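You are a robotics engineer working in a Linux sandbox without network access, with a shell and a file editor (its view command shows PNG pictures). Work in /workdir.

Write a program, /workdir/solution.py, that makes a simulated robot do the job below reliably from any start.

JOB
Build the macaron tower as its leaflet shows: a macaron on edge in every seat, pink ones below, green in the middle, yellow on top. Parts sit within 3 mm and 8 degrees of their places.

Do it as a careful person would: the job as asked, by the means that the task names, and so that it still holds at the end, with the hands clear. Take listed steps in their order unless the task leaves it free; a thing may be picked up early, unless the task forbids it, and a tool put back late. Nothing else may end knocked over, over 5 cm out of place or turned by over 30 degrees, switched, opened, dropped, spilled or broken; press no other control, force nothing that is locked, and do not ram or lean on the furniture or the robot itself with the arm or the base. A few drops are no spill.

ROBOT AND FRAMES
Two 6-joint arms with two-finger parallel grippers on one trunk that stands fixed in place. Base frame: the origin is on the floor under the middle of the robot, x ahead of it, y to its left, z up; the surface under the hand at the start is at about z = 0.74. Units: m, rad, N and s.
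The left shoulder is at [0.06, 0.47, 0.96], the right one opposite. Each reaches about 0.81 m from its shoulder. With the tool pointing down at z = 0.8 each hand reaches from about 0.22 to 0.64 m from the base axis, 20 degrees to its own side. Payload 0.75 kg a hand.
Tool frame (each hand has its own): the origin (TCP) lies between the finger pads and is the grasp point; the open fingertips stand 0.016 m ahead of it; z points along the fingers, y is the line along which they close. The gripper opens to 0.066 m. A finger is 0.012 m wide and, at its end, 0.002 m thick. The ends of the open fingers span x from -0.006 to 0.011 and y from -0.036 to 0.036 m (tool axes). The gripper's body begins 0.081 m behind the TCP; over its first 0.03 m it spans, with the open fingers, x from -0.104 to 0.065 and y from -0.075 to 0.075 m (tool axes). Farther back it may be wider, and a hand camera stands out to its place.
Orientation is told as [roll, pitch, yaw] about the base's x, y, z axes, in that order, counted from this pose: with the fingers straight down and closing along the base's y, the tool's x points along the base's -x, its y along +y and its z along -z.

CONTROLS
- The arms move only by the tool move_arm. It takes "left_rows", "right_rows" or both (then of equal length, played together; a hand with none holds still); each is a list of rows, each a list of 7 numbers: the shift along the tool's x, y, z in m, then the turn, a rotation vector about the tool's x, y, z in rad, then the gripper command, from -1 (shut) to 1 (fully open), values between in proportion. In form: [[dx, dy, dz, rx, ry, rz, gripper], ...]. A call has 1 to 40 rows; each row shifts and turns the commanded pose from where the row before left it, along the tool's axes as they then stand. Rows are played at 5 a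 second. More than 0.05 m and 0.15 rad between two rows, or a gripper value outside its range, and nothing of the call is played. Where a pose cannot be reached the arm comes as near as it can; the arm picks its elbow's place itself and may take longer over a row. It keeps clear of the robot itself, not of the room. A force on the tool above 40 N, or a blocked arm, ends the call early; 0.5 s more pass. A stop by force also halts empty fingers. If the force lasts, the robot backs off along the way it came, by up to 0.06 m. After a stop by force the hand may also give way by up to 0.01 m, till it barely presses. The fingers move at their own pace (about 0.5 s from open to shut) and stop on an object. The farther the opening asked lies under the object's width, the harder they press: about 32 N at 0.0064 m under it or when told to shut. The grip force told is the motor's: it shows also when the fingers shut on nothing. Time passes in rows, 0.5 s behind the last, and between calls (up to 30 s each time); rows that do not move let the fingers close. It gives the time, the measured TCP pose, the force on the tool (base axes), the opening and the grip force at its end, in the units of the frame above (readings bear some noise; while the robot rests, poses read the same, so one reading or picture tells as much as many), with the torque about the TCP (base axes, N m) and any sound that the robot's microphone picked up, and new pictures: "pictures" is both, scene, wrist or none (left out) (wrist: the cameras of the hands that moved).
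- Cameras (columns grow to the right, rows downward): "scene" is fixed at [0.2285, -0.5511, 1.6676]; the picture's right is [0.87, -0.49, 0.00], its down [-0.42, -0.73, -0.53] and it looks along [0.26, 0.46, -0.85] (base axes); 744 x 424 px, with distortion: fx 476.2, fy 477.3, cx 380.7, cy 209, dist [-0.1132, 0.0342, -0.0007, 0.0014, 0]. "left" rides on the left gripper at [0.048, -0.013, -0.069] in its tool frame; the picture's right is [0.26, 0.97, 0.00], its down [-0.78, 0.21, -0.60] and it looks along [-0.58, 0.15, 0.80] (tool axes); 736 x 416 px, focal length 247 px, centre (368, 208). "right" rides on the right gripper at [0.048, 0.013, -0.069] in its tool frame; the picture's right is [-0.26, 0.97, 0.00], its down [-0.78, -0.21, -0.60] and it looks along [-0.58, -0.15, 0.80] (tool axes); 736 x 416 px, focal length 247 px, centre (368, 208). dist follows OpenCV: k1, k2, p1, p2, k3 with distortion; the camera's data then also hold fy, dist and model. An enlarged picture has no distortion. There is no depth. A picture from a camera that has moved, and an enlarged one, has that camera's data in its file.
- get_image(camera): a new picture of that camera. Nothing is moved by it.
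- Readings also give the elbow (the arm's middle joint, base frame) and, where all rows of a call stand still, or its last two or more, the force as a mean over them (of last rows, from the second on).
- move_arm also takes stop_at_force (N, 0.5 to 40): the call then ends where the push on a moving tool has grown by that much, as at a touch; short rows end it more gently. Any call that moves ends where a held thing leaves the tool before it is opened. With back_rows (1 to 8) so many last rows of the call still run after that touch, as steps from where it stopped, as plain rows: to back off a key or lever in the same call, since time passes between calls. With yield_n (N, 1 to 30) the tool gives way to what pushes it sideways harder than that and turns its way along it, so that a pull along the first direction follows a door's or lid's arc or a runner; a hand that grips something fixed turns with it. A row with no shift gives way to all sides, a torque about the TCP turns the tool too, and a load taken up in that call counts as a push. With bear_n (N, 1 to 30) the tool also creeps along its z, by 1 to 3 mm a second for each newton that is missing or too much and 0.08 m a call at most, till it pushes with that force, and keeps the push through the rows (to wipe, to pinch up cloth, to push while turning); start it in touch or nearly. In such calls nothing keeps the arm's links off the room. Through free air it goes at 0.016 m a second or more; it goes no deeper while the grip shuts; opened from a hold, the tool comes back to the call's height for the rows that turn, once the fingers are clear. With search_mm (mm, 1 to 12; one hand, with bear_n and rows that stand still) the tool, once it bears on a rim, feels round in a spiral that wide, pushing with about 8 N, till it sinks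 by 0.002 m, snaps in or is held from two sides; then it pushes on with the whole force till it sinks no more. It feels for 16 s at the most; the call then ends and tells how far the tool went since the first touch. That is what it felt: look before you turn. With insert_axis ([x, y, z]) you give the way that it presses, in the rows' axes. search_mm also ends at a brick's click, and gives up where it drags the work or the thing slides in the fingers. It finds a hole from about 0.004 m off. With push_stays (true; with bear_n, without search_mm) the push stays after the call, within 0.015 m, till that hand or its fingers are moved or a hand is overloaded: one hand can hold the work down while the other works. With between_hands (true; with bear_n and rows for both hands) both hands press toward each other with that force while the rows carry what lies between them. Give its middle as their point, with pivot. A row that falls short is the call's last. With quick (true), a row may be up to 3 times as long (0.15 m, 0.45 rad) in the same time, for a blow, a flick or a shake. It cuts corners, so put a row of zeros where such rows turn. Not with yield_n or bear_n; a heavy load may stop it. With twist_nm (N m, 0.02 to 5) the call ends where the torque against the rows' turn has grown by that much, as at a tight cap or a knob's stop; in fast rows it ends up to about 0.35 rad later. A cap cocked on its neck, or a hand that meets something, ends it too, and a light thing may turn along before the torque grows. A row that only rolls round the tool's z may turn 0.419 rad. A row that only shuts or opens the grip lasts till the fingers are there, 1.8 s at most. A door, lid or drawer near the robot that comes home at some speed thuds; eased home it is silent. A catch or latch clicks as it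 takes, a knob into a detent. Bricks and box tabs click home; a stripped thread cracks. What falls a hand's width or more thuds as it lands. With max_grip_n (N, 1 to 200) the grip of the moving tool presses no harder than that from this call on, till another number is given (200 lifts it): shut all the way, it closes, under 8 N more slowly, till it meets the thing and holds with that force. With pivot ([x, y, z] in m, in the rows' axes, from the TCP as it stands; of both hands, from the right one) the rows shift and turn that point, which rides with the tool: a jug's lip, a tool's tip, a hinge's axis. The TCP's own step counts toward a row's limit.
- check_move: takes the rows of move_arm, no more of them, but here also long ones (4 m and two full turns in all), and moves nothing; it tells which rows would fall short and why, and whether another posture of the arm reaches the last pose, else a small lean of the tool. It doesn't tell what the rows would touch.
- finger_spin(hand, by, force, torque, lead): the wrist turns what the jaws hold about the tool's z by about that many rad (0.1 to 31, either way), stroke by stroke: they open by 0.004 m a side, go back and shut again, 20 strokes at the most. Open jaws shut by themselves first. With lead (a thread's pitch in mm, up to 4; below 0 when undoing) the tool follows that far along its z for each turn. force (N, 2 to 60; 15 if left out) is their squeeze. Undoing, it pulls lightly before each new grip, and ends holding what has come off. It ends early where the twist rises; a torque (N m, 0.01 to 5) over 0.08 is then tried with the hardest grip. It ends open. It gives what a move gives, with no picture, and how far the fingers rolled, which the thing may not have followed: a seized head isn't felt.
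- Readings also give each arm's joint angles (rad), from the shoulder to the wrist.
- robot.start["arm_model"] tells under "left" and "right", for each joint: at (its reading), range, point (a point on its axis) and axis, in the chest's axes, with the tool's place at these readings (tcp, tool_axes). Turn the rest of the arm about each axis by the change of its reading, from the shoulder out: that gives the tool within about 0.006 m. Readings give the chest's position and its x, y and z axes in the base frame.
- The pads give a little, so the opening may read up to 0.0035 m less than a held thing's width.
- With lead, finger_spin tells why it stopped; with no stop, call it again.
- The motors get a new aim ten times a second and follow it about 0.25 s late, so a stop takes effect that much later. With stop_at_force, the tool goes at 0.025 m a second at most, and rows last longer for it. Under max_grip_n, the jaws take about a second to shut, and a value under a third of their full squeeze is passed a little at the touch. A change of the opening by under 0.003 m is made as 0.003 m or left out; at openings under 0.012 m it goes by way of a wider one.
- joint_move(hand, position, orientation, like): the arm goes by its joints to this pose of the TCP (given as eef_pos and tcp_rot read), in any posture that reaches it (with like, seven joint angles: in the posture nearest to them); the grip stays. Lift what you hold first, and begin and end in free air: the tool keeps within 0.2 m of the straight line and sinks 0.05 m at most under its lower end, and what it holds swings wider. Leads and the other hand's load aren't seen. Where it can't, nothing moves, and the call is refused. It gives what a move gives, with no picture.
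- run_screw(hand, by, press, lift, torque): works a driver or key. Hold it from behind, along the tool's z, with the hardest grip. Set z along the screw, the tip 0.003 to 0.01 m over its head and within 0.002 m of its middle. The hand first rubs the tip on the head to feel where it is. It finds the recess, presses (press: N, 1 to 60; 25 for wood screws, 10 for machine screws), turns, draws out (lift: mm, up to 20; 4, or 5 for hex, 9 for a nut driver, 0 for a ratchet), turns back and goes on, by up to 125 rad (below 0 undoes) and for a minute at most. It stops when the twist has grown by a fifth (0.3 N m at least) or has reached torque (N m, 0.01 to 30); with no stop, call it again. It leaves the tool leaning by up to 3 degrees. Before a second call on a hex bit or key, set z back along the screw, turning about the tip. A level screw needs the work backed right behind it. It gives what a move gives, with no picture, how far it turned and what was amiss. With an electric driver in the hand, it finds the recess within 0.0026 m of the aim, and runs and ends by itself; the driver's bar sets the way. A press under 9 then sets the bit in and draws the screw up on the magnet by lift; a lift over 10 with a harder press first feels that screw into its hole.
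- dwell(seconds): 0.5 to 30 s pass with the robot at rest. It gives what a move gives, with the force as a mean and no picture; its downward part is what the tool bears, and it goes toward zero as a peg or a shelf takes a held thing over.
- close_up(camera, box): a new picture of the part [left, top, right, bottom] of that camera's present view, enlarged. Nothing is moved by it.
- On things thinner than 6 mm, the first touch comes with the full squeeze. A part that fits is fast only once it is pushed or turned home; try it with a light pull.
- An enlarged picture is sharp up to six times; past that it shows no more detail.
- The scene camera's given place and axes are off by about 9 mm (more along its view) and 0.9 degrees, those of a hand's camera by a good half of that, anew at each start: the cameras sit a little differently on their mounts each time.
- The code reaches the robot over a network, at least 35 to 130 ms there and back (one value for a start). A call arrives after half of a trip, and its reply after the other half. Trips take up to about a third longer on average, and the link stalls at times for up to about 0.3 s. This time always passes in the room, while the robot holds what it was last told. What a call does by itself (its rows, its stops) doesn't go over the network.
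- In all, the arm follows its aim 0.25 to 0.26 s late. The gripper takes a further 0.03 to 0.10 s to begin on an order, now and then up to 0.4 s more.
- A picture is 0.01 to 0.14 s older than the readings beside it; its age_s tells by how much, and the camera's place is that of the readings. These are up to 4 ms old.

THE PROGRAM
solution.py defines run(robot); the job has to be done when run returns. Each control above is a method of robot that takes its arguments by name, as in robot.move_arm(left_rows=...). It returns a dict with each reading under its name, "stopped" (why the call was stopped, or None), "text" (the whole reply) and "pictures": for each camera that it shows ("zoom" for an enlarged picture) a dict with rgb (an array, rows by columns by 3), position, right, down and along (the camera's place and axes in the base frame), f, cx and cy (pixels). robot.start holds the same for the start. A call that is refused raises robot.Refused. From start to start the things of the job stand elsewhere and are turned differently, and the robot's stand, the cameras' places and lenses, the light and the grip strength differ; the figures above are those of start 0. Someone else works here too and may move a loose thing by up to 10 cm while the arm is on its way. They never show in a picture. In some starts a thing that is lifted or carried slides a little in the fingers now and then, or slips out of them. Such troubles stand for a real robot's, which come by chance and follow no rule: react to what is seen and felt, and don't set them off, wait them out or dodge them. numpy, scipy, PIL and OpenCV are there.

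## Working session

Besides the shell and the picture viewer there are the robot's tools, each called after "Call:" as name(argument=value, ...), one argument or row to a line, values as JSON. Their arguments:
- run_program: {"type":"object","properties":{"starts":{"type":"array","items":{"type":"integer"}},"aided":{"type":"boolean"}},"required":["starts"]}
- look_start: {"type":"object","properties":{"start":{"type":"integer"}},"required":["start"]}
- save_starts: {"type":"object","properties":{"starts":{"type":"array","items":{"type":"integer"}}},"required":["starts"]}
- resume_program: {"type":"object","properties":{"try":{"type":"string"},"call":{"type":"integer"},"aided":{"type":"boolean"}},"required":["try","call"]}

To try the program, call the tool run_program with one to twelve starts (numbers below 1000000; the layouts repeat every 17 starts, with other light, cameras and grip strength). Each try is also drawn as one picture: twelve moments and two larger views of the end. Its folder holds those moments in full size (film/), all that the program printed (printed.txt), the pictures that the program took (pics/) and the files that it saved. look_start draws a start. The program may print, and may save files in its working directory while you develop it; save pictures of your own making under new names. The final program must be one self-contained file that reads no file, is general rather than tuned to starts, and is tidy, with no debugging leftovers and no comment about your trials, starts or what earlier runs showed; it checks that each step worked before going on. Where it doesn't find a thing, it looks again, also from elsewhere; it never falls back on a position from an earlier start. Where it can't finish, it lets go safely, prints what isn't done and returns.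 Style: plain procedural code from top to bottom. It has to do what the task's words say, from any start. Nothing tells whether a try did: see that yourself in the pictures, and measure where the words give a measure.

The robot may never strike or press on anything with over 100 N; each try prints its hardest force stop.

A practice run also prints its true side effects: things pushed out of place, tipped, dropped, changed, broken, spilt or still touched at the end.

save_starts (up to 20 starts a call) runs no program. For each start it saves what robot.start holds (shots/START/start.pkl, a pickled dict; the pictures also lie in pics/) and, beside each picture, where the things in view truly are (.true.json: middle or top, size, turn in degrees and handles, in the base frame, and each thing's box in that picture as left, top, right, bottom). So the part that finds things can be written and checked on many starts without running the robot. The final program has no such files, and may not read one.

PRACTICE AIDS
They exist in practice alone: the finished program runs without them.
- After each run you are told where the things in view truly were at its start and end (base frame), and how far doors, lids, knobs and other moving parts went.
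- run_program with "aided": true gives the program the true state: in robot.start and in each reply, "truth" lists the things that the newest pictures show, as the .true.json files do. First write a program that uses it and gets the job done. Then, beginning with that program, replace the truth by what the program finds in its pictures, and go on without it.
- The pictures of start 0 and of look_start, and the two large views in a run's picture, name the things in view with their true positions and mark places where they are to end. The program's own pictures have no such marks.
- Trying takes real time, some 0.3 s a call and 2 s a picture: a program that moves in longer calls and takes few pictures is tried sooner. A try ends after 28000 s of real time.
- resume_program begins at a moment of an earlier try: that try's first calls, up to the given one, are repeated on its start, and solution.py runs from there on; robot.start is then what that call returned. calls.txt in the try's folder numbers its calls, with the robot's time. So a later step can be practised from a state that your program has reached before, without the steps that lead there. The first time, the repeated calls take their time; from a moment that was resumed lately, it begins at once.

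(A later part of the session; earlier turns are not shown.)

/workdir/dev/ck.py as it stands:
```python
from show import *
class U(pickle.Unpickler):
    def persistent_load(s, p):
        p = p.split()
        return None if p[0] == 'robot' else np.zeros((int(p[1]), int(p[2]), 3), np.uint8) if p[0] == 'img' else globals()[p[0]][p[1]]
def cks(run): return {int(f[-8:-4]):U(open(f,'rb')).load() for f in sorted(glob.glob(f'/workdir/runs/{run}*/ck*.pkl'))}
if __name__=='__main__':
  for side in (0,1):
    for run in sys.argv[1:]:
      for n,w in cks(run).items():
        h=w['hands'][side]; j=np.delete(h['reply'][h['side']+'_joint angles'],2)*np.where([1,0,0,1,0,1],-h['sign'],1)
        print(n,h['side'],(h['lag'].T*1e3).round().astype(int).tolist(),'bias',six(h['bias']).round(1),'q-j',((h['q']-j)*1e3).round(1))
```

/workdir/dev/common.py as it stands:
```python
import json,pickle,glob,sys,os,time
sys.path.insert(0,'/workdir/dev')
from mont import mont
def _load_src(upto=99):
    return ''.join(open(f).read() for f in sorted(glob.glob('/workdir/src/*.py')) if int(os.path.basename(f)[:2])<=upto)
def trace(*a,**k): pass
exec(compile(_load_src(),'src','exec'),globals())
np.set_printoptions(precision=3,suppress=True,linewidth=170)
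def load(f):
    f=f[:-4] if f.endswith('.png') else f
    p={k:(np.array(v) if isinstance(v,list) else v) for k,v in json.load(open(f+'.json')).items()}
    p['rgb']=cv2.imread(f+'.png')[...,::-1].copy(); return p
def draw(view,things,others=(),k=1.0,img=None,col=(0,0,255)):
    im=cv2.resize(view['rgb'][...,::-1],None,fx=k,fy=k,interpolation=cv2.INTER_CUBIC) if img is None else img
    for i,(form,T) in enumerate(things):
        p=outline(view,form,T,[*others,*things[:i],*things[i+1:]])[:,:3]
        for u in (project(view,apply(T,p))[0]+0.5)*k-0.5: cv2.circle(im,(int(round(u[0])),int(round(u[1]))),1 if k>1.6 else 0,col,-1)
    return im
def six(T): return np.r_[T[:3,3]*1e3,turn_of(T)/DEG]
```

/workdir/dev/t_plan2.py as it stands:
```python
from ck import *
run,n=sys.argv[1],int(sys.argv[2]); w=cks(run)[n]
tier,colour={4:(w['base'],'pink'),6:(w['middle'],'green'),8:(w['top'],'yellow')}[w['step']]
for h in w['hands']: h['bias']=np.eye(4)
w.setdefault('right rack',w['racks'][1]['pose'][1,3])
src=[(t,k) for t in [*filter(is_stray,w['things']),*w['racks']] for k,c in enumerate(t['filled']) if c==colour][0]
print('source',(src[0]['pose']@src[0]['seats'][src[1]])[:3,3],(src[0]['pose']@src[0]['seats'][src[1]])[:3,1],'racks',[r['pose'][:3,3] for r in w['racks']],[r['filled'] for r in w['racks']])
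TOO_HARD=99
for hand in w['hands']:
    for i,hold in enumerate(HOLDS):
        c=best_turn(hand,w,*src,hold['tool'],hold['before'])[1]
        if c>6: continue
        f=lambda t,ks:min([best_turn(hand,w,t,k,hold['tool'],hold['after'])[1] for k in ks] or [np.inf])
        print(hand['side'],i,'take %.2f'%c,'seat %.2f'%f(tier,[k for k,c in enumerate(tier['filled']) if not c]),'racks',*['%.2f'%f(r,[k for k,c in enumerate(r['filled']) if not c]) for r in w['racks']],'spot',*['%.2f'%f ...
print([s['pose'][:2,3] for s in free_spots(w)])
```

```bash
cd /workdir && for d in runs/0{2,3}*; do echo -n "$(basename $d):$(ls $d | wc -l) "; done; echo; ls -la bak . ; cat src/*.py > /tmp/all.py; cmp -n $(stat -c %s /tmp/all.py) /tmp/all.py solution.py && echo same; tail -22 solution.py; grep -c "right rack" dev/trace.py dev/t_plan2.py; grep -c "stops so far" dev/trace.py; ls shots | wc -l; ls shots/3
```

```text
020_start4:4 021_start0:217 021_start1:218 021_start2:226 021_start3:219 022_start10:245 022_start11:242 022_start12:238 022_start13:233 022_start14:216 022_start15:159 022_start4:235 022_start5:124 022_start6:81 022_start7:104 022_start8:237 022_start9:161 023_start10:227 023_start14:195 023_start7:153 023_start9:141 024_start14:262 024_start15:228 024_start7:263 024_start9:385 025_start17:270 025_start18:457 025_start19:418 025_start20:431 025_start21:276 025_start22:302 025_start23:184 025_start24:249 026_start19:5 027_start19:5 028_start23:43 029_start23:40 030_start25:0 030_start26:0 030_start27:0 030_start28:0 030_start29:0 030_start30:0 030_start31:0 030_start32:0 031_start33:0 031_start34:0 031_start35:0 031_start36:0 031_start37:0 031_start38:0 031_start39:0 031_start40:0 031_start41:0 031_start42:0 031_start43:0 031_start44:0 032_start38:0 032_start45:0 032_start46:0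 032_start47:0 032_start48:0 032_start49:0 032_start50:0 032_start51:0 032_start52:0 032_start53:0 032_start54:0 032_start55:0 033_start48:0 034_start49:0 035_start17:0 035_start18:0 035_start19:0 035_start20:0 035_start21:0 035_start22:0 035_start23:0 035_start24:0 035_start25:0 035_start26:0 035_start27:0 035_start28:0 
.:
total 132
drwxr-xr-x  10 agent agent  4096 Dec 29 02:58 .
drwxr-xr-x  22 root  root   4096 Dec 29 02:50 ..
drwxr-xr-x   2 agent agent  4096 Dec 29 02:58 __pycache__
drwxr-xr-x   8 agent agent  4096 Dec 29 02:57 bak
drwxr-xr-x   2 agent agent  4096 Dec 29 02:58 dev
drwxr-xr-x   2 agent agent  4096 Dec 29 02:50 pics
drwxr-xr-x 109 agent agent  4096 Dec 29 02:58 runs
drwxr-xr-x  19 agent agent  4096 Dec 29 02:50 shots
-rw-r--r--   1 agent agent 84355 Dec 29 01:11 solution.py
drwxr-xr-x   2 agent agent  4096 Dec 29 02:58 src
drwxr-xr-x   3 agent agent  4096 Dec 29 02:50 start0

bak:
total 32
drwxr-xr-x  8 agent agent 4096 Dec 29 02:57 .
drwxr-xr-x 10 agent agent 4096 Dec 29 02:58 ..
drwxr-xr-x  2 agent agent 4096 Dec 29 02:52 src_022
drwxr-xr-x  2 agent agent 4096 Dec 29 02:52 src_024
drwxr-xr-x  2 agent agent 4096 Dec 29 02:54 src_025
drwxr-xr-x  2 agent agent 4096 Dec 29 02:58 src_030
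drwxr-xr-x  2 agent agent 4096 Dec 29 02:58 src_031
drwxr-xr-x  2 agent agent 4096 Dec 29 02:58 src_032
same
    else: _run(spy)
    print('real %.0f s, cpu %.0f s' % (time.time() - _T['t0'], time.process_time()))
def _fix(w):
    """Brings a world from an older checkpoint up to date."""
    w.setdefault('out of reach', [])
    w.setdefault('right rack', w['racks'][1]['pose'][1, 3])
    w['failed'] = []
    return w
# ---- development only: lets macarons go just over the rack to try out the recovery
_DROP = {'p': 0.17, 'dice': None}
_take = take
def take(hand, world, thing, index, hold):
    if _DROP['dice'] is None: _DROP['dice'] = np.random.default_rng(int(abs(hand['given'].sum() + hand['mount'].sum()) * 1e7) + _T['calls'])
    done, d = _take(hand, world, thing, index, hold), _DROP['dice']
    if done and hand['held'] is not None and not is_stray(thing) and d.random() < _DROP['p']:
        glide(hand, pose(d.uniform([-0.012, -0.014, 0], [0.012, 0.014, 0.06])) @ tool_now(hand) @ pose(turn=d.normal(size=3) * 0.15), 0.1)
        grip = hand['grip']
        hand['grip'] = float(np.clip(2 * (hand['opening'] + 0.008) / FULL_OPENING - 1, -1, 1)); play(hand, [hand['command']] * 3)
        trace('DROP', tool_now(hand)[:3, 3])
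        glide(hand, raised(tool_now(hand), 0.03), 0.1)
        hand['grip'] = grip; play(hand, [hand['command']] * 3); hand['held'] = None
    return done
dev/trace.py:1
dev/t_plan2.py:1
1
17
pics
start.pkl
```

```bash
cd /workdir && sed -n '/^# ---- development only: lets macarons go just over/,$p' solution.py > dev/stress2.py && wc -l dev/stress2.py && rm -f runs/02[1-4]_*/v*.pkl && du -sh runs && cat dev/t_plan.py dev/layouts.py | head -80
```

```text
14 dev/stress2.py
1.4G	runs
from ck import *
def conv(w):
    for t in w['things']: t.setdefault('fallen',False)
    for h in w['hands']: h['bias']=np.eye(4)
    return w
def plan(world,tier,source,index,detour=0.8):
    nearer = nearer_first(world, (source['pose'] @ source['seats'][index])[:3, 3])[0]
    (hand, hold), cost = cheapest(
        [(hand, hold) for hand in world['hands'] for hold in HOLDS],
        lambda hand, hold: hold['penalty'] + 0.3 * (hand is not nearer),
        lambda hand, hold: best_turn(hand, world, source, index, hold['tool'], hold['before'])[1],
        lambda hand, hold: best_target(hand, world, tier, hold, detour)[1])
    if cost==np.inf: return 'NONE'
    t1,c1=best_turn(hand, world, source, index, hold['tool'], hold['before']); (th,k,pen),c2=best_target(hand,world,tier,hold,detour)
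    t2,_=best_turn(hand,world,th,k,hold['tool'],hold['after'])
    A=source['pose']@source['seats'][index]@t1@hold['tool']; B=th['pose']@th['seats'][k]@t2@hold['tool']
    ob=pieces_of(world['things'])
    hi=[h is hold for h in HOLDS].index(True)
    return '%s hold %s take %.2f (th %2.0f strain %.2f) -> %s %d pen %.1f put %.2f (th %2.0f strain %.2f crowd %.2f)'%(hand['side'],'F' if hi==0 else 'R%d'%(-90+15*hi),c1,np.arccos(-A[2,2])/DEG,strain(hand,A),th['name'],k,pen,c2-pen,np.arccos(-B[2,2])/DEG,strain(hand,B),crowding(B,hold['after'],ob))
if __name__=='__main__':
  for run in sys.argv[1:]:
    for n,w in cks(run).items():
        st=w.get('step')
        if st not in (3,5,7): continue
        conv(w); tier,colour={3:(w['base'],'pink'),5:(w['middle'],'green'),7:(w['top'],'yellow')}[st]
        src=[(t,k) for t in w['racks'] for k,c in enumerate(t['filled']) if c==colour]
        if not src or None not in tier['filled']: continue
        t0=time.time(); r=plan(w,tier,*src[0]); print(run,n,colour,r,'%.1fs'%(time.time()-t0),flush=True)
from common import *
def layout(s):
    th=[]
    for f in glob.glob(f'/workdir/shots/{s}/pics/*.true.json'): th+=json.load(open(f))['things']
    out={}
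    for t in th:
        if t['name'] in('tower base','middle tier','top tier'): out[t['name']]=(*t['centre'][:2],t['yaw'])
        if t['name']=='macaron rack': out['L' if t['centre'][1]>0 else 'R']=(*t['centre'][:2],t['yaw'])
    out['mac']=sorted({(*t['centre'][:2],t['yaw']) for t in th if t['name']=='macaron'})
    out['names']={t['name'] for t in th}
    return out
if __name__=='__main__':
    ims=[]
    for s in range(17):
        L=layout(s); print(s,{k:v for k,v in L.items() if k not in('mac','names')},len(L['mac']))
        p=load(f'/workdir/shots/{s}/pics/000_scene'); v=view_of(p); print('   cam',v['pose'][:3,3])
        X,Y=np.meshgrid(np.arange(1.0,0.05,-0.0025),np.arange(0.65,-0.65,-0.0025),indexing='ij')
        px=project(v,np.dstack([X,Y,0*X+0.74]))[0].astype(np.float32)
        im=cv2.remap(v['rgb'][...,::-1],px,None,cv2.INTER_LINEAR)
        for x in (0.2,): cv2.line(im,(0,int((1-x)/0.0025)),(600,int((1-x)/0.0025)),(0,255,0),1)
        cv2.circle(im,(260,int((1-0.34)/0.0025)),43,(0,0,255),1)
        cv2.putText(im,str(s),(5,20),0,0.7,(255,255,255),2); ims.append(im)
    ims.append(ims[0]*0)
    cv2.imwrite('/tmp/r1.png',np.vstack([np.hstack(ims[i:i+3]) for i in range(0,9,3)]))
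    cv2.imwrite('/tmp/r2.png',np.vstack([np.hstack(ims[i:i+3]) for i in range(9,18,3)]))
```

```bash
cd /workdir; ls; ls runs | tail -30; du -sh runs; wc -l src/*.py; ls dev
```

```text
__pycache__
bak
dev
pics
runs
shots
solution.py
src
start0
031_start41
031_start42
031_start43
031_start44
032_start38
032_start45
032_start46
032_start47
032_start48
032_start49
032_start50
032_start51
032_start52
032_start53
032_start54
032_start55
033_start48
034_start49
035_start17
035_start18
035_start19
035_start20
035_start21
035_start22
035_start23
035_start24
035_start25
035_start26
035_start27
035_start28
1.4G	runs
   64 src/10_math.py
  185 src/20_solids.py
   61 src/25_search.py
   87 src/30_parts.py
  202 src/40_arm.py
  221 src/50_seeing.py
  231 src/55_colours.py
  104 src/58_reaching.py
  180 src/60_macarons.py
  178 src/70_tiers.py
   84 src/90_run.py
 1597 total
an6.py
an6_2.pkl
an7.py
ba.py
ba2.pkl
ba2.py
ba3.pkl
ba3.py
ba4.py
ba5.py
ba6.py
ba_poses.pkl
balib.py
build.sh
ck.py
common.py
crop.py
e1.py
e10.py
e11.py
e12.py
e13.py
e14.py
e2.py
e3.py
e4.py
e5.py
e6.py
e7.py
e8.py
e9.py
ev.sh
fin0.py
fin1.py
fin2.pkl
fin2.py
fin3.py
fin4.py
fit0.py
fixck.py
held_data.py
layouts.py
lib0.py
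m1.jpg
mont.py
old_solids.py
resume.sh
show.py
stats.py
stress.py
stress2.py
t_alias.py
t_col.py
t_drift.py
t_flip.py
t_held.py
t_held2.py
t_held3.py
t_lay.py
t_loc.py
t_mac.py
t_mac2.py
t_plan.py
t_plan2.py
t_rack.py
t_scene.py
t_seat.py
t_shift.py
t_src.py
t_stray.py
t_stray2.py
t_tilt.py
t_tint.py
t_track.py
t_truth.py
trace.py
```

```bash
cd /workdir; cat src/10_math.py src/20_solids.py src/25_search.py src/30_parts.py
```

```text
import functools
import heapq

import cv2
import numpy as np
from scipy.spatial import ConvexHull
from scipy.spatial.transform import Rotation

MM = 0.001
DEG = np.pi / 180
UP = np.array([0, 0, 1.0])


# ---------------------------------------------------------------- poses (4 x 4 matrices)

def pose(shift=(0, 0, 0), turn=(0, 0, 0)):
    T = np.eye(4)
    T[:3, :3] = Rotation.from_rotvec(np.array(turn, float)).as_matrix()
    T[:3, 3] = shift
    return T


def rot_x(angle):
    return pose(turn=(angle, 0, 0))


def rot_y(angle):
    return pose(turn=(0, angle, 0))


def rot_z(angle):
    return pose(turn=(0, 0, angle))


def inv(T):
    return np.linalg.inv(T)


def apply(T, points):
    return np.asarray(points) @ T[:3, :3].T + T[:3, 3]


def turn_of(T):
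    return Rotation.from_matrix(T[:3, :3]).as_rotvec()


def yaw_of(T):
    return np.arctan2(T[1, 0] - T[0, 1], T[0, 0] + T[1, 1])


def norm(v):
    return np.linalg.norm(v, axis=-1)


def wrap(angle, period=2 * np.pi):
    return (angle + period / 2) % period - period / 2


def raised(T, height):
    return pose((0, 0, height)) @ T


def azimuth_of(v):
    return np.arctan2(v[1], v[0])

# ---------------------------------------------------------------- shapes made of convex solids

def lathe(profile, sides):
    """Corners of a solid of revolution about z, from (radius, height) pairs in mm."""
    a = np.arange(sides) * 2 * np.pi / sides
    return np.vstack([np.c_[r * np.cos(a), r * np.sin(a), np.full(sides, z)] for r, z in profile]) * MM


def box(x, y, z):
    return np.array([(a, b, c) for a in x for b in y for c in z]) * MM


def shape(solids, spacing=2.5 * MM, crease=35 * DEG, contrast=5):
    """The planes of convex solids, and points along their edges.

    Each edge point has its place, its direction, the normals on both sides, whether it is a crease, its weight,
    and the contrast from which an edge in a picture counts for it."""
    hulls, parts = [], []
    for corners in solids:
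        hull = ConvexHull(corners)
        middle = corners.mean(0)
        hulls.append((np.unique(hull.equations.round(6), axis=0), middle, norm(corners - middle).max()))
        face, side = np.nonzero(hull.neighbors > np.arange(len(hull.neighbors))[:, None])
        n1, n2 = hull.equations[face, :3], hull.equations[hull.neighbors[face, side], :3]
        a, b = corners[hull.simplices[face, (side + 1) % 3]], corners[hull.simplices[face, (side + 2) % 3]]
        count = np.where((n1 * n2).sum(1) < 0.99999, np.maximum(1, np.round(norm(b - a) / spacing)), 0).astype(int)
        k = np.repeat(np.arange(len(count)), count)
        along = np.concatenate([(np.arange(n) + 0.5) / n for n in count if n])[:, None]
        parts.append(np.c_[a[k] + along * (b - a)[k], ((b - a) / norm(b - a)[:, None])[k], n1[k], n2[k],
                           (n1 * n2).sum(1)[k] < np.cos(crease), np.minimum(1, norm(b - a)[k] / count[k] / spacing),
                           np.full(len(k), contrast)])
    return {'hulls': hulls, 'edges': np.vstack(parts)}


def blank(form):
    """A shape that hides what is behind it, but whose own edges are not looked for."""
    return {'hulls': form['hulls'], 'edges': form['edges'][:0]}


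def joined(pieces):
    """One shape from (shape, pose) pairs."""
    hulls, edges = [], []
    for form, T in pieces:
        hulls += [(planes @ inv(T), apply(T, middle), radius) for planes, middle, radius in form['hulls']]
        e = form['edges']
        edges.append(np.hstack([apply(T, e[:, :3]), *(e[:, k:k + 3] @ T[:3, :3].T for k in (3, 6, 9)), e[:, 12:]]))
    return {'hulls': hulls, 'edges': np.vstack(edges)}


def gaps(points, pieces, enough=0.03):
    """The distances from the points to the (shape, pose) pairs, counted up to enough; below 0 inside them."""
    least = np.full(len(points), enough)
    for form, T in pieces:
        p = apply(inv(T), points)
        for planes, middle, radius in form['hulls']:
            k = np.nonzero(norm(p - middle) < radius + enough)[0]
            least[k] = np.minimum(least[k], (p[k] @ planes[:, :3].T + planes[:, 3]).max(1))
    return least


def hidden(points, eye, pieces):
    """Which points are hidden from the eye by the (shape, pose) pairs."""
    result = np.zeros(len(points), bool)
    for form, T in pieces:
        p, e = apply(inv(T), points), apply(inv(T), eye)
        ray = e - p
        for planes, middle, radius in form['hulls']:
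            t = np.clip(((middle - p) * ray).sum(1) / (ray * ray).sum(1), 0, 1)
            k = np.nonzero((norm(p + t[:, None] * ray - middle) < radius) & ~result)[0]
            if len(k):
                slope = ray[k] @ planes[:, :3].T + 1e-12
                t = -(p[k] @ planes[:, :3].T + planes[:, 3] + 0.12 * MM) / slope
                result[k] = np.where(slope < 0, t, 0).max(1).clip(0) < np.where(slope > 0, t, 1).min(1).clip(None, 1)
    return result


def project(view, points):
    """Pixels and depths of points that are given in the frame of the view's camera pose."""
    p = apply(inv(view['pose']), points)
    depth = p[..., 2]
    return p[..., :2] / np.maximum(depth, 0.005)[..., None] * view['f'] + view['centre'], depth


def in_picture(view, pixels, margin=2):
    height, width = view['rgb'].shape[:2]
    return ((pixels > margin) & (pixels < [width - 1 - margin, height - 1 - margin])).all(-1)


def outline(view, form, T, others=(), margin=2):
    """The edge points of a shape that the view shows."""
    e = form['edges']
    eye = view['pose'][:3, 3]
    ray = apply(inv(T), eye) - e[:, :3]
    front1, front2 = (ray * e[:, 6:9]).sum(1) > 0, (ray * e[:, 9:12]).sum(1) > 0
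    e = e[(front1 ^ front2) | (front1 & (e[:, 12] > 0))]
    pixels, depth = project(view, apply(T, e[:, :3]))
    e = e[in_picture(view, pixels, margin) & (depth > 0.02)]
    return e[~hidden(apply(T, e[:, :3]), eye, [(form, T), *others])]


def view_of(picture):
    """A picture without distortion, with its camera's pose."""
    T = np.eye(4)
    T[:3, :3] = Rotation.from_matrix(np.c_[picture['right'], picture['down'], picture['along']]).as_matrix()
    T[:3, 3] = picture['position']
    rgb, f = np.ascontiguousarray(picture['rgb']), picture['f']
    centre = np.array([picture['cx'], picture['cy']]) - 0.5
    if picture.get('dist') is not None:
        given = np.array([[f, 0, centre[0]], [0, picture.get('fy', f), centre[1]], [0, 0, 1]])
        plain = np.array([[f, 0, centre[0]], [0, f, centre[1]], [0, 0, 1]])
        rgb = cv2.undistort(rgb, given, np.array(picture['dist'], float), None, plain)
    return {'rgb': rgb, 'pose': T, 'f': f, 'centre': centre}


def normals_of(view, points, directions):
    """Pixels of edge points, and the edges' normals in the picture."""
    pixels = project(view, points)[0]
    d = project(view, points + 0.2 * MM * directions)[0] - pixels
    return pixels, d[..., ::-1] * [-1, 1] / (norm(d)[..., None] + 1e-9)


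def edges_across(view, pixels, normals, reach, contrast):
    """Offsets and strengths (0 to 1) of the picture's edges along each normal."""
    if 'smooth' not in view:
        view['smooth'] = cv2.GaussianBlur(view['rgb'].astype(np.float32), (0, 0), 0.7)
    steps = np.arange(-reach - 2, reach + 2.1, 0.5)
    profile = 0
    for aside in (-1.5, 0, 1.5):
        at = (pixels + aside * normals[:, ::-1] * [-1, 1])[:, None] + steps[:, None] * normals[:, None]
        profile = profile + cv2.remap(view['smooth'], at.astype(np.float32), None, cv2.INTER_LINEAR,
                                      borderMode=cv2.BORDER_REPLICATE) / 3
    slope = norm(profile[:, 3:] - profile[:, :-3]) / 1.5
    before, here, after = slope[:, :-2], slope[:, 1:-1], slope[:, 2:]
    peak = (here > before) & (here >= after)
    offsets = steps[1:-4] + 0.75 + 0.25 * np.where(peak, (before - after) / (before - 2 * here + after - 1e-6), 0)
    return offsets, peak * here ** 2 / (here ** 2 + contrast[:, None] ** 2)


def match_table(offsets, strengths, grid, width):
    """For each edge point and each offset of the grid: the likeliest edge near it, and how well that bears it out."""
    strongest = np.argsort(-strengths, axis=1)[:, :8]
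    offsets, strengths = (np.take_along_axis(values, strongest, 1) for values in (offsets, strengths))
    best = (strengths[:, None] * np.exp(-0.5 * ((offsets[:, None] - grid[:, None]) / width) ** 2)).argmax(2)
    return np.take_along_axis(offsets, best, 1), np.take_along_axis(strengths, best, 1)


def stepped(T, step):
    """The pose T moved by a shift and a turn about its own axes."""
    return T @ pose(step[:3], step[3:])


def fit(view, form, T, spread, others=(), scatters=(4, 2, 0), blur=1):
    """Pulls a shape's edges onto the picture's edges; spread tells how far each of its six freedoms may go.

    Each round starts from many poses, scattered by so many pixels, and keeps the best.
    Gives the pose and the share of the outline that was found."""
    start, stiffness, dice = T, np.diag(1 / np.array(spread, float) ** 2), np.random.default_rng(0)
    for scatter in scatters:
        edges = outline(view, form, T, others)
        if len(edges) < 10:
            return T, 0
        points, weights, numbers = edges[:, :3], edges[:, 13], np.arange(len(edges))
        pixels, normals = normals_of(view, apply(T, points), edges[:, 3:6] @ T[:3, :3].T)
        J = np.array([((project(view, apply(stepped(T, step), points))[0] - pixels) * normals).sum(1)
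                      for step in np.eye(6) * 1e-5]).T / 1e-5
        reach = int(2.5 * scatter + 3 * blur)
        found, grid = edges_across(view, pixels, normals, reach, edges[:, 14]), np.arange(-reach, reach + 0.1, 0.5)
        gone = np.r_[(inv(start) @ T)[:3, 3], turn_of(inv(start) @ T)]
        cloud = inv(stiffness + 6 * J.T @ (J * weights[:, None]) / weights.sum() / (scatter + 0.01) ** 2)
        steps = dice.normal(size=(1 + int(20 * scatter), 6)) @ np.linalg.cholesky(cloud).T
        steps[0] = 0
        for width in np.array((2, 1.4, 1) if scatter else (1,)) * blur:
            offsets, strengths = match_table(*found, grid, width)
            for _ in range(4):
                moved = steps @ J.T
                k = (2 * (moved + reach)).round().astype(int).clip(0, len(grid) - 1)
                liking = weights * strengths[numbers, k] * np.exp(-0.5 * ((offsets[numbers, k] - moved) / width) ** 2)
                A = stiffness + (liking @ (J[:, :, None] * J[:, None]).reshape(-1, 36)).reshape(-1, 6, 6) / width ** 2
                b = (liking * offsets[numbers, k]) @ J / width ** 2 - stiffness @ gone
                steps = np.linalg.solve(A, b[..., None])[..., 0]
        best = (liking.sum(1) - 0.5 * ((gone + steps) ** 2 @ stiffness.diagonal())).argmax()
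        T, score = stepped(T, steps[best]), liking[best].sum() / (weights.sum() + 3)
    return T, score



def cube(reach, step):
    """Shifts on a grid, as far as reach along each axis."""
    line = np.arange(-round(reach / step), round(reach / step) + 1) * step
    return np.array(np.meshgrid(line, line, line)).reshape(3, -1).T


def best_of(fits):
    return max(fits, key=lambda result: result[1])


def edge_maps(view, blur):
    """For six directions, how near each pixel is to an edge across that direction."""
    grey = cv2.GaussianBlur(view['rgb'].astype(np.float32), (0, 0), 0.9)
    gx, gy = cv2.Sobel(grey, -1, 1, 0) / 8, cv2.Sobel(grey, -1, 0, 1) / 8
    whole = (gx ** 2 + gy ** 2).sum(2)
    maps = []
    for angle in np.arange(6) * np.pi / 6:
        c, s = np.cos(angle), np.sin(angle)
        part = ((gx * c + gy * s) ** 2).sum(2).astype(np.float32)
        beside = [cv2.warpAffine(part, np.array([[1, 0, k * c], [0, 1, k * s]]), part.shape[::-1]) for k in (-1, 1)]
        edge = ((part >= np.maximum(*beside)) * (part / (whole + 1e-6)) ** 4 * part / (part + 16)).astype(np.float32)
        near = np.minimum(1, cv2.GaussianBlur(edge, (0, 0), blur) * blur * 2.5)
        maps.append(near - 0.7 * cv2.GaussianBlur(near, (0, 0), 3 * blur))
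    return np.array(maps)


def edge_scores(view, maps, form, T, shifts, others=()):
    """How well the outline of a shape lies on the picture's edges when it is shifted from the pose T."""
    edges = outline(view, form, T, others, margin=-40)
    if len(edges) < 10:
        return np.zeros(len(shifts))
    edges = edges[np.searchsorted(np.cumsum(edges[:, 13]), np.linspace(0, edges[:, 13].sum(), 302)[1:-1])]
    points = apply(T, edges[:, :3])
    normals = normals_of(view, points, edges[:, 3:6] @ T[:3, :3].T)[1]
    direction = np.round(np.arctan2(normals[:, 1], normals[:, 0]) / (np.pi / 6)).astype(int) % 6
    into_camera = inv(view['pose']).astype(np.float32)
    p = apply(into_camera, points.astype(np.float32)) + (shifts.astype(np.float32) @ into_camera[:3, :3].T)[:, None]
    scale = view['f'] / np.maximum(p[..., 2], 0.005)
    column, row = ((p[..., k] * scale + (view['centre'][k] + 0.5)).astype(int) for k in (0, 1))
    inside = (column > 1) & (column < maps.shape[2] - 2) & (row > 1) & (row < maps.shape[1] - 2)
    return (maps[direction, row * inside, column * inside] * inside).sum(1) / (0.5 * inside.sum(1) + 150)


def search(view, form, T, reach, yaws, others=(), heights=(0,), step=3 * MM, count=3):
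    """The likeliest few poses of a shape that stands within reach of T, turned by one of the yaws."""
    maps = edge_maps(view, np.clip(0.5 * step * view['f'] / norm(T[:3, 3] - view['pose'][:3, 3]), 1, 6))
    tiles = int(np.ceil(reach / 0.07))
    middles = (2 * np.arange(tiles) + 1 - tiles) * reach / tiles
    line = np.arange(-reach / tiles, reach / tiles + step / 2, step)
    shifts = np.array([(x, y, z) for x in line for y in line for z in heights])
    starts = [pose((x, y, 0)) @ T @ rot_z(yaw) for x in middles for y in middles for yaw in yaws]
    scores = np.array([edge_scores(view, maps, form, start, shifts, others) for start in starts])
    places = np.array([start[:3, 3] + shifts for start in starts])
    poses = []
    for _ in range(count):
        i, k = np.unravel_index(scores.argmax(), scores.shape)
        poses.append(pose(shifts[k]) @ starts[i])
        scores[norm((places - places[i, k])[..., :2]) < max(2.5 * step, reach / 10)] = -1
    return poses

# ---------------------------------------------------------------- the parts (sizes in mm)

TABLE = 0.74
LEAN = 10 * DEG
MACARON_RADIUS = 20.5 * MM


def pocket(back_height):
    """A seat: x runs along it, y through the macaron's faces, z up from its floor."""
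    walls = [np.array([(x, side * y, z) for x in (-20.4, 20.4)
                       for y, z in ((12.35, -3), (15.1, -3), (15.1, height), (12.35, height - 2))]) * MM
             for side, height in ((-1, back_height), (1, 10.75))]
    ends = [np.array([(side * x, y, z) for y in (-12.35, 12.35)
                      for x, z in ((9.7, 0), (9.7, -3), (20.4, -3), (20.4, 10.75))]) * MM for side in (-1, 1)]
    return walls + ends


def peg(height):
    """The three-cornered peg on a column; one of its long faces looks along x."""
    return np.vstack([apply(rot_z(k * 120 * DEG), np.array([(6 - cut, side * (5.77 - 0.577 * cut), height + z)]) * MM)
                      for cut, z in ((0, 0), (0, 9.5), (1.8, 12)) for k in range(3) for side in (-1, 1)])


def tier(name, count, first, ring, floor, radius, column, solids):
    floors = [rot_z((first + 360 * k / count - 90) * DEG) @ pose((0, ring * MM, floor * MM)) @ rot_x(LEAN)
              for k in range(count)]
    solids = solids + [lathe([(16.1, floor - 3.3), (14, column)], 32)]
    solids += [apply(T, solid) for T in floors for solid in pocket(17.75)]
    return {'name': name, 'shape': shape(solids), 'radius': radius * MM, 'column': column * MM,
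            'period': 360 / count * DEG, 'height': (column + 12) * MM,
            'seats': [T @ pose((0, 0, MACARON_RADIUS)) for T in floors]}


BASE = tier('base', 9, 30, 82, 18.4, 107, 68,
            [lathe([(107, 0), (107, 7.7), (103, 12)], 72), lathe([(98.3, 12), (98.3, 15)], 72), peg(68)])
MIDDLE = tier('middle tier', 6, 0, 58, 6.3, 78, 56, [lathe([(78, 0), (78, 3)], 72), peg(56)])
TOP = tier('top tier', 3, 30, 36, 6.3, 57, 56,
           [lathe([(57.1, 0), (57.1, 3)], 72), lathe([(8, 56), (6, 60)], 24),
            lathe([(6, 60), (10.6, 67.7), (5.3, 77.7)], 24)])
TOP['height'] = 78 * MM
PEG = shape([peg(0)], 1 * MM, contrast=3)


MACARON_SOLID = apply(rot_x(90 * DEG), lathe([(r, side * z) for side in (-1, 1) for r, z in (
    (7, 11.5), (13, 11.15), (17.2, 9.9), (20.1, 7.6), (20.7, 5.7))], 32))
MACARON = shape([MACARON_SOLID], crease=90 * DEG, contrast=15)
SHELL = ((7, 11.5), (13, 11.2), (17.2, 9.9), (20.3, 7.7), (20.9, 3.2))
LONE_MACARON = shape([apply(rot_x(90 * DEG), lathe(profile, 32))
                      for profile in (SHELL, [(r, -z) for r, z in SHELL], ((17, -3.2), (17, 3.2)))], 1.5 * MM, 60 * DEG, 6)
SLOTS = [pose((x * 45.8 * MM, y * 51.9 * MM, 27.5 * MM)) for x in (-1, 0, 1) for y in (-1, 0, 1)]
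SLOT_WALLS = blank(shape([apply(raised(slot, -MACARON_RADIUS), solid) for slot in SLOTS for solid in pocket(10.75)]))
RACK = {'name': 'rack', 'radius': 104 * MM, 'period': np.pi, 'height': 48 * MM, 'seats': SLOTS,
        'shape': joined([(shape([box((-69.6, 69.6), (-77.2, 77.2), (0, 4.3))], contrast=10), np.eye(4)),
                         (SLOT_WALLS, np.eye(4))])}
STRAY = {'name': 'stray macaron', 'radius': MACARON_RADIUS, 'height': MACARON_RADIUS, 'seats': [np.eye(4)],
         'shape': {'hulls': [], 'edges': MACARON['edges'][:0]}}


def finger_solids(opening):
    """Both fingers in the tool frame."""
    def inner(z):
        return 0.111 * (16 - z)

    wedge = [(x, y, z) for x, outer, z in ((9.2, 1.6, 16), (-0.9, 1.6, 16), (19.7, 27.1, -39.2), (-28.8, 24.7, -58))
             for y in (inner(z), outer)]
    knuckle = [(x, y, z) for x, z in ((19.7, -39.2), (26.9, -45.3), (27.9, -49.3), (27.7, -53), (25.7, -55.8),
                                      (21.8, -58.5), (-10, -58.5)) for y in (inner(z), 26.7)]
    root = [(x, y, z) for x in (-30, 19) for y in (8, 27) for z in (-58, -81)]
    return [(np.array(solid) * MM + [0, opening / 2, 0]) * [1, side, 1]
            for side in (1, -1) for solid in (wedge, knuckle, root)]


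def finger_shape(opening):
    """The fingers, with those of their edges that the hand's own camera shows well."""
    form = shape(finger_solids(opening), 1.5 * MM)
    x, _, z = form['edges'][:, :3].T
    form['edges'] = form['edges'][(z > -0.036) | ((z > -0.057) & ((x > 0.0205) | (x < -0.021)))]
    return form


@functools.lru_cache
def hand_shape(opening):
    """The fingers with the gripper's body and the camera."""
    body = [box((-104, 65), (-40, 40), (-200, -81)), box((-40, 40), (-75, 75), (-111, -81)),
            box((35, 62), (-28, 28), (-81, -62))]
    return shape(finger_solids(opening) + body, 4 * MM)
```

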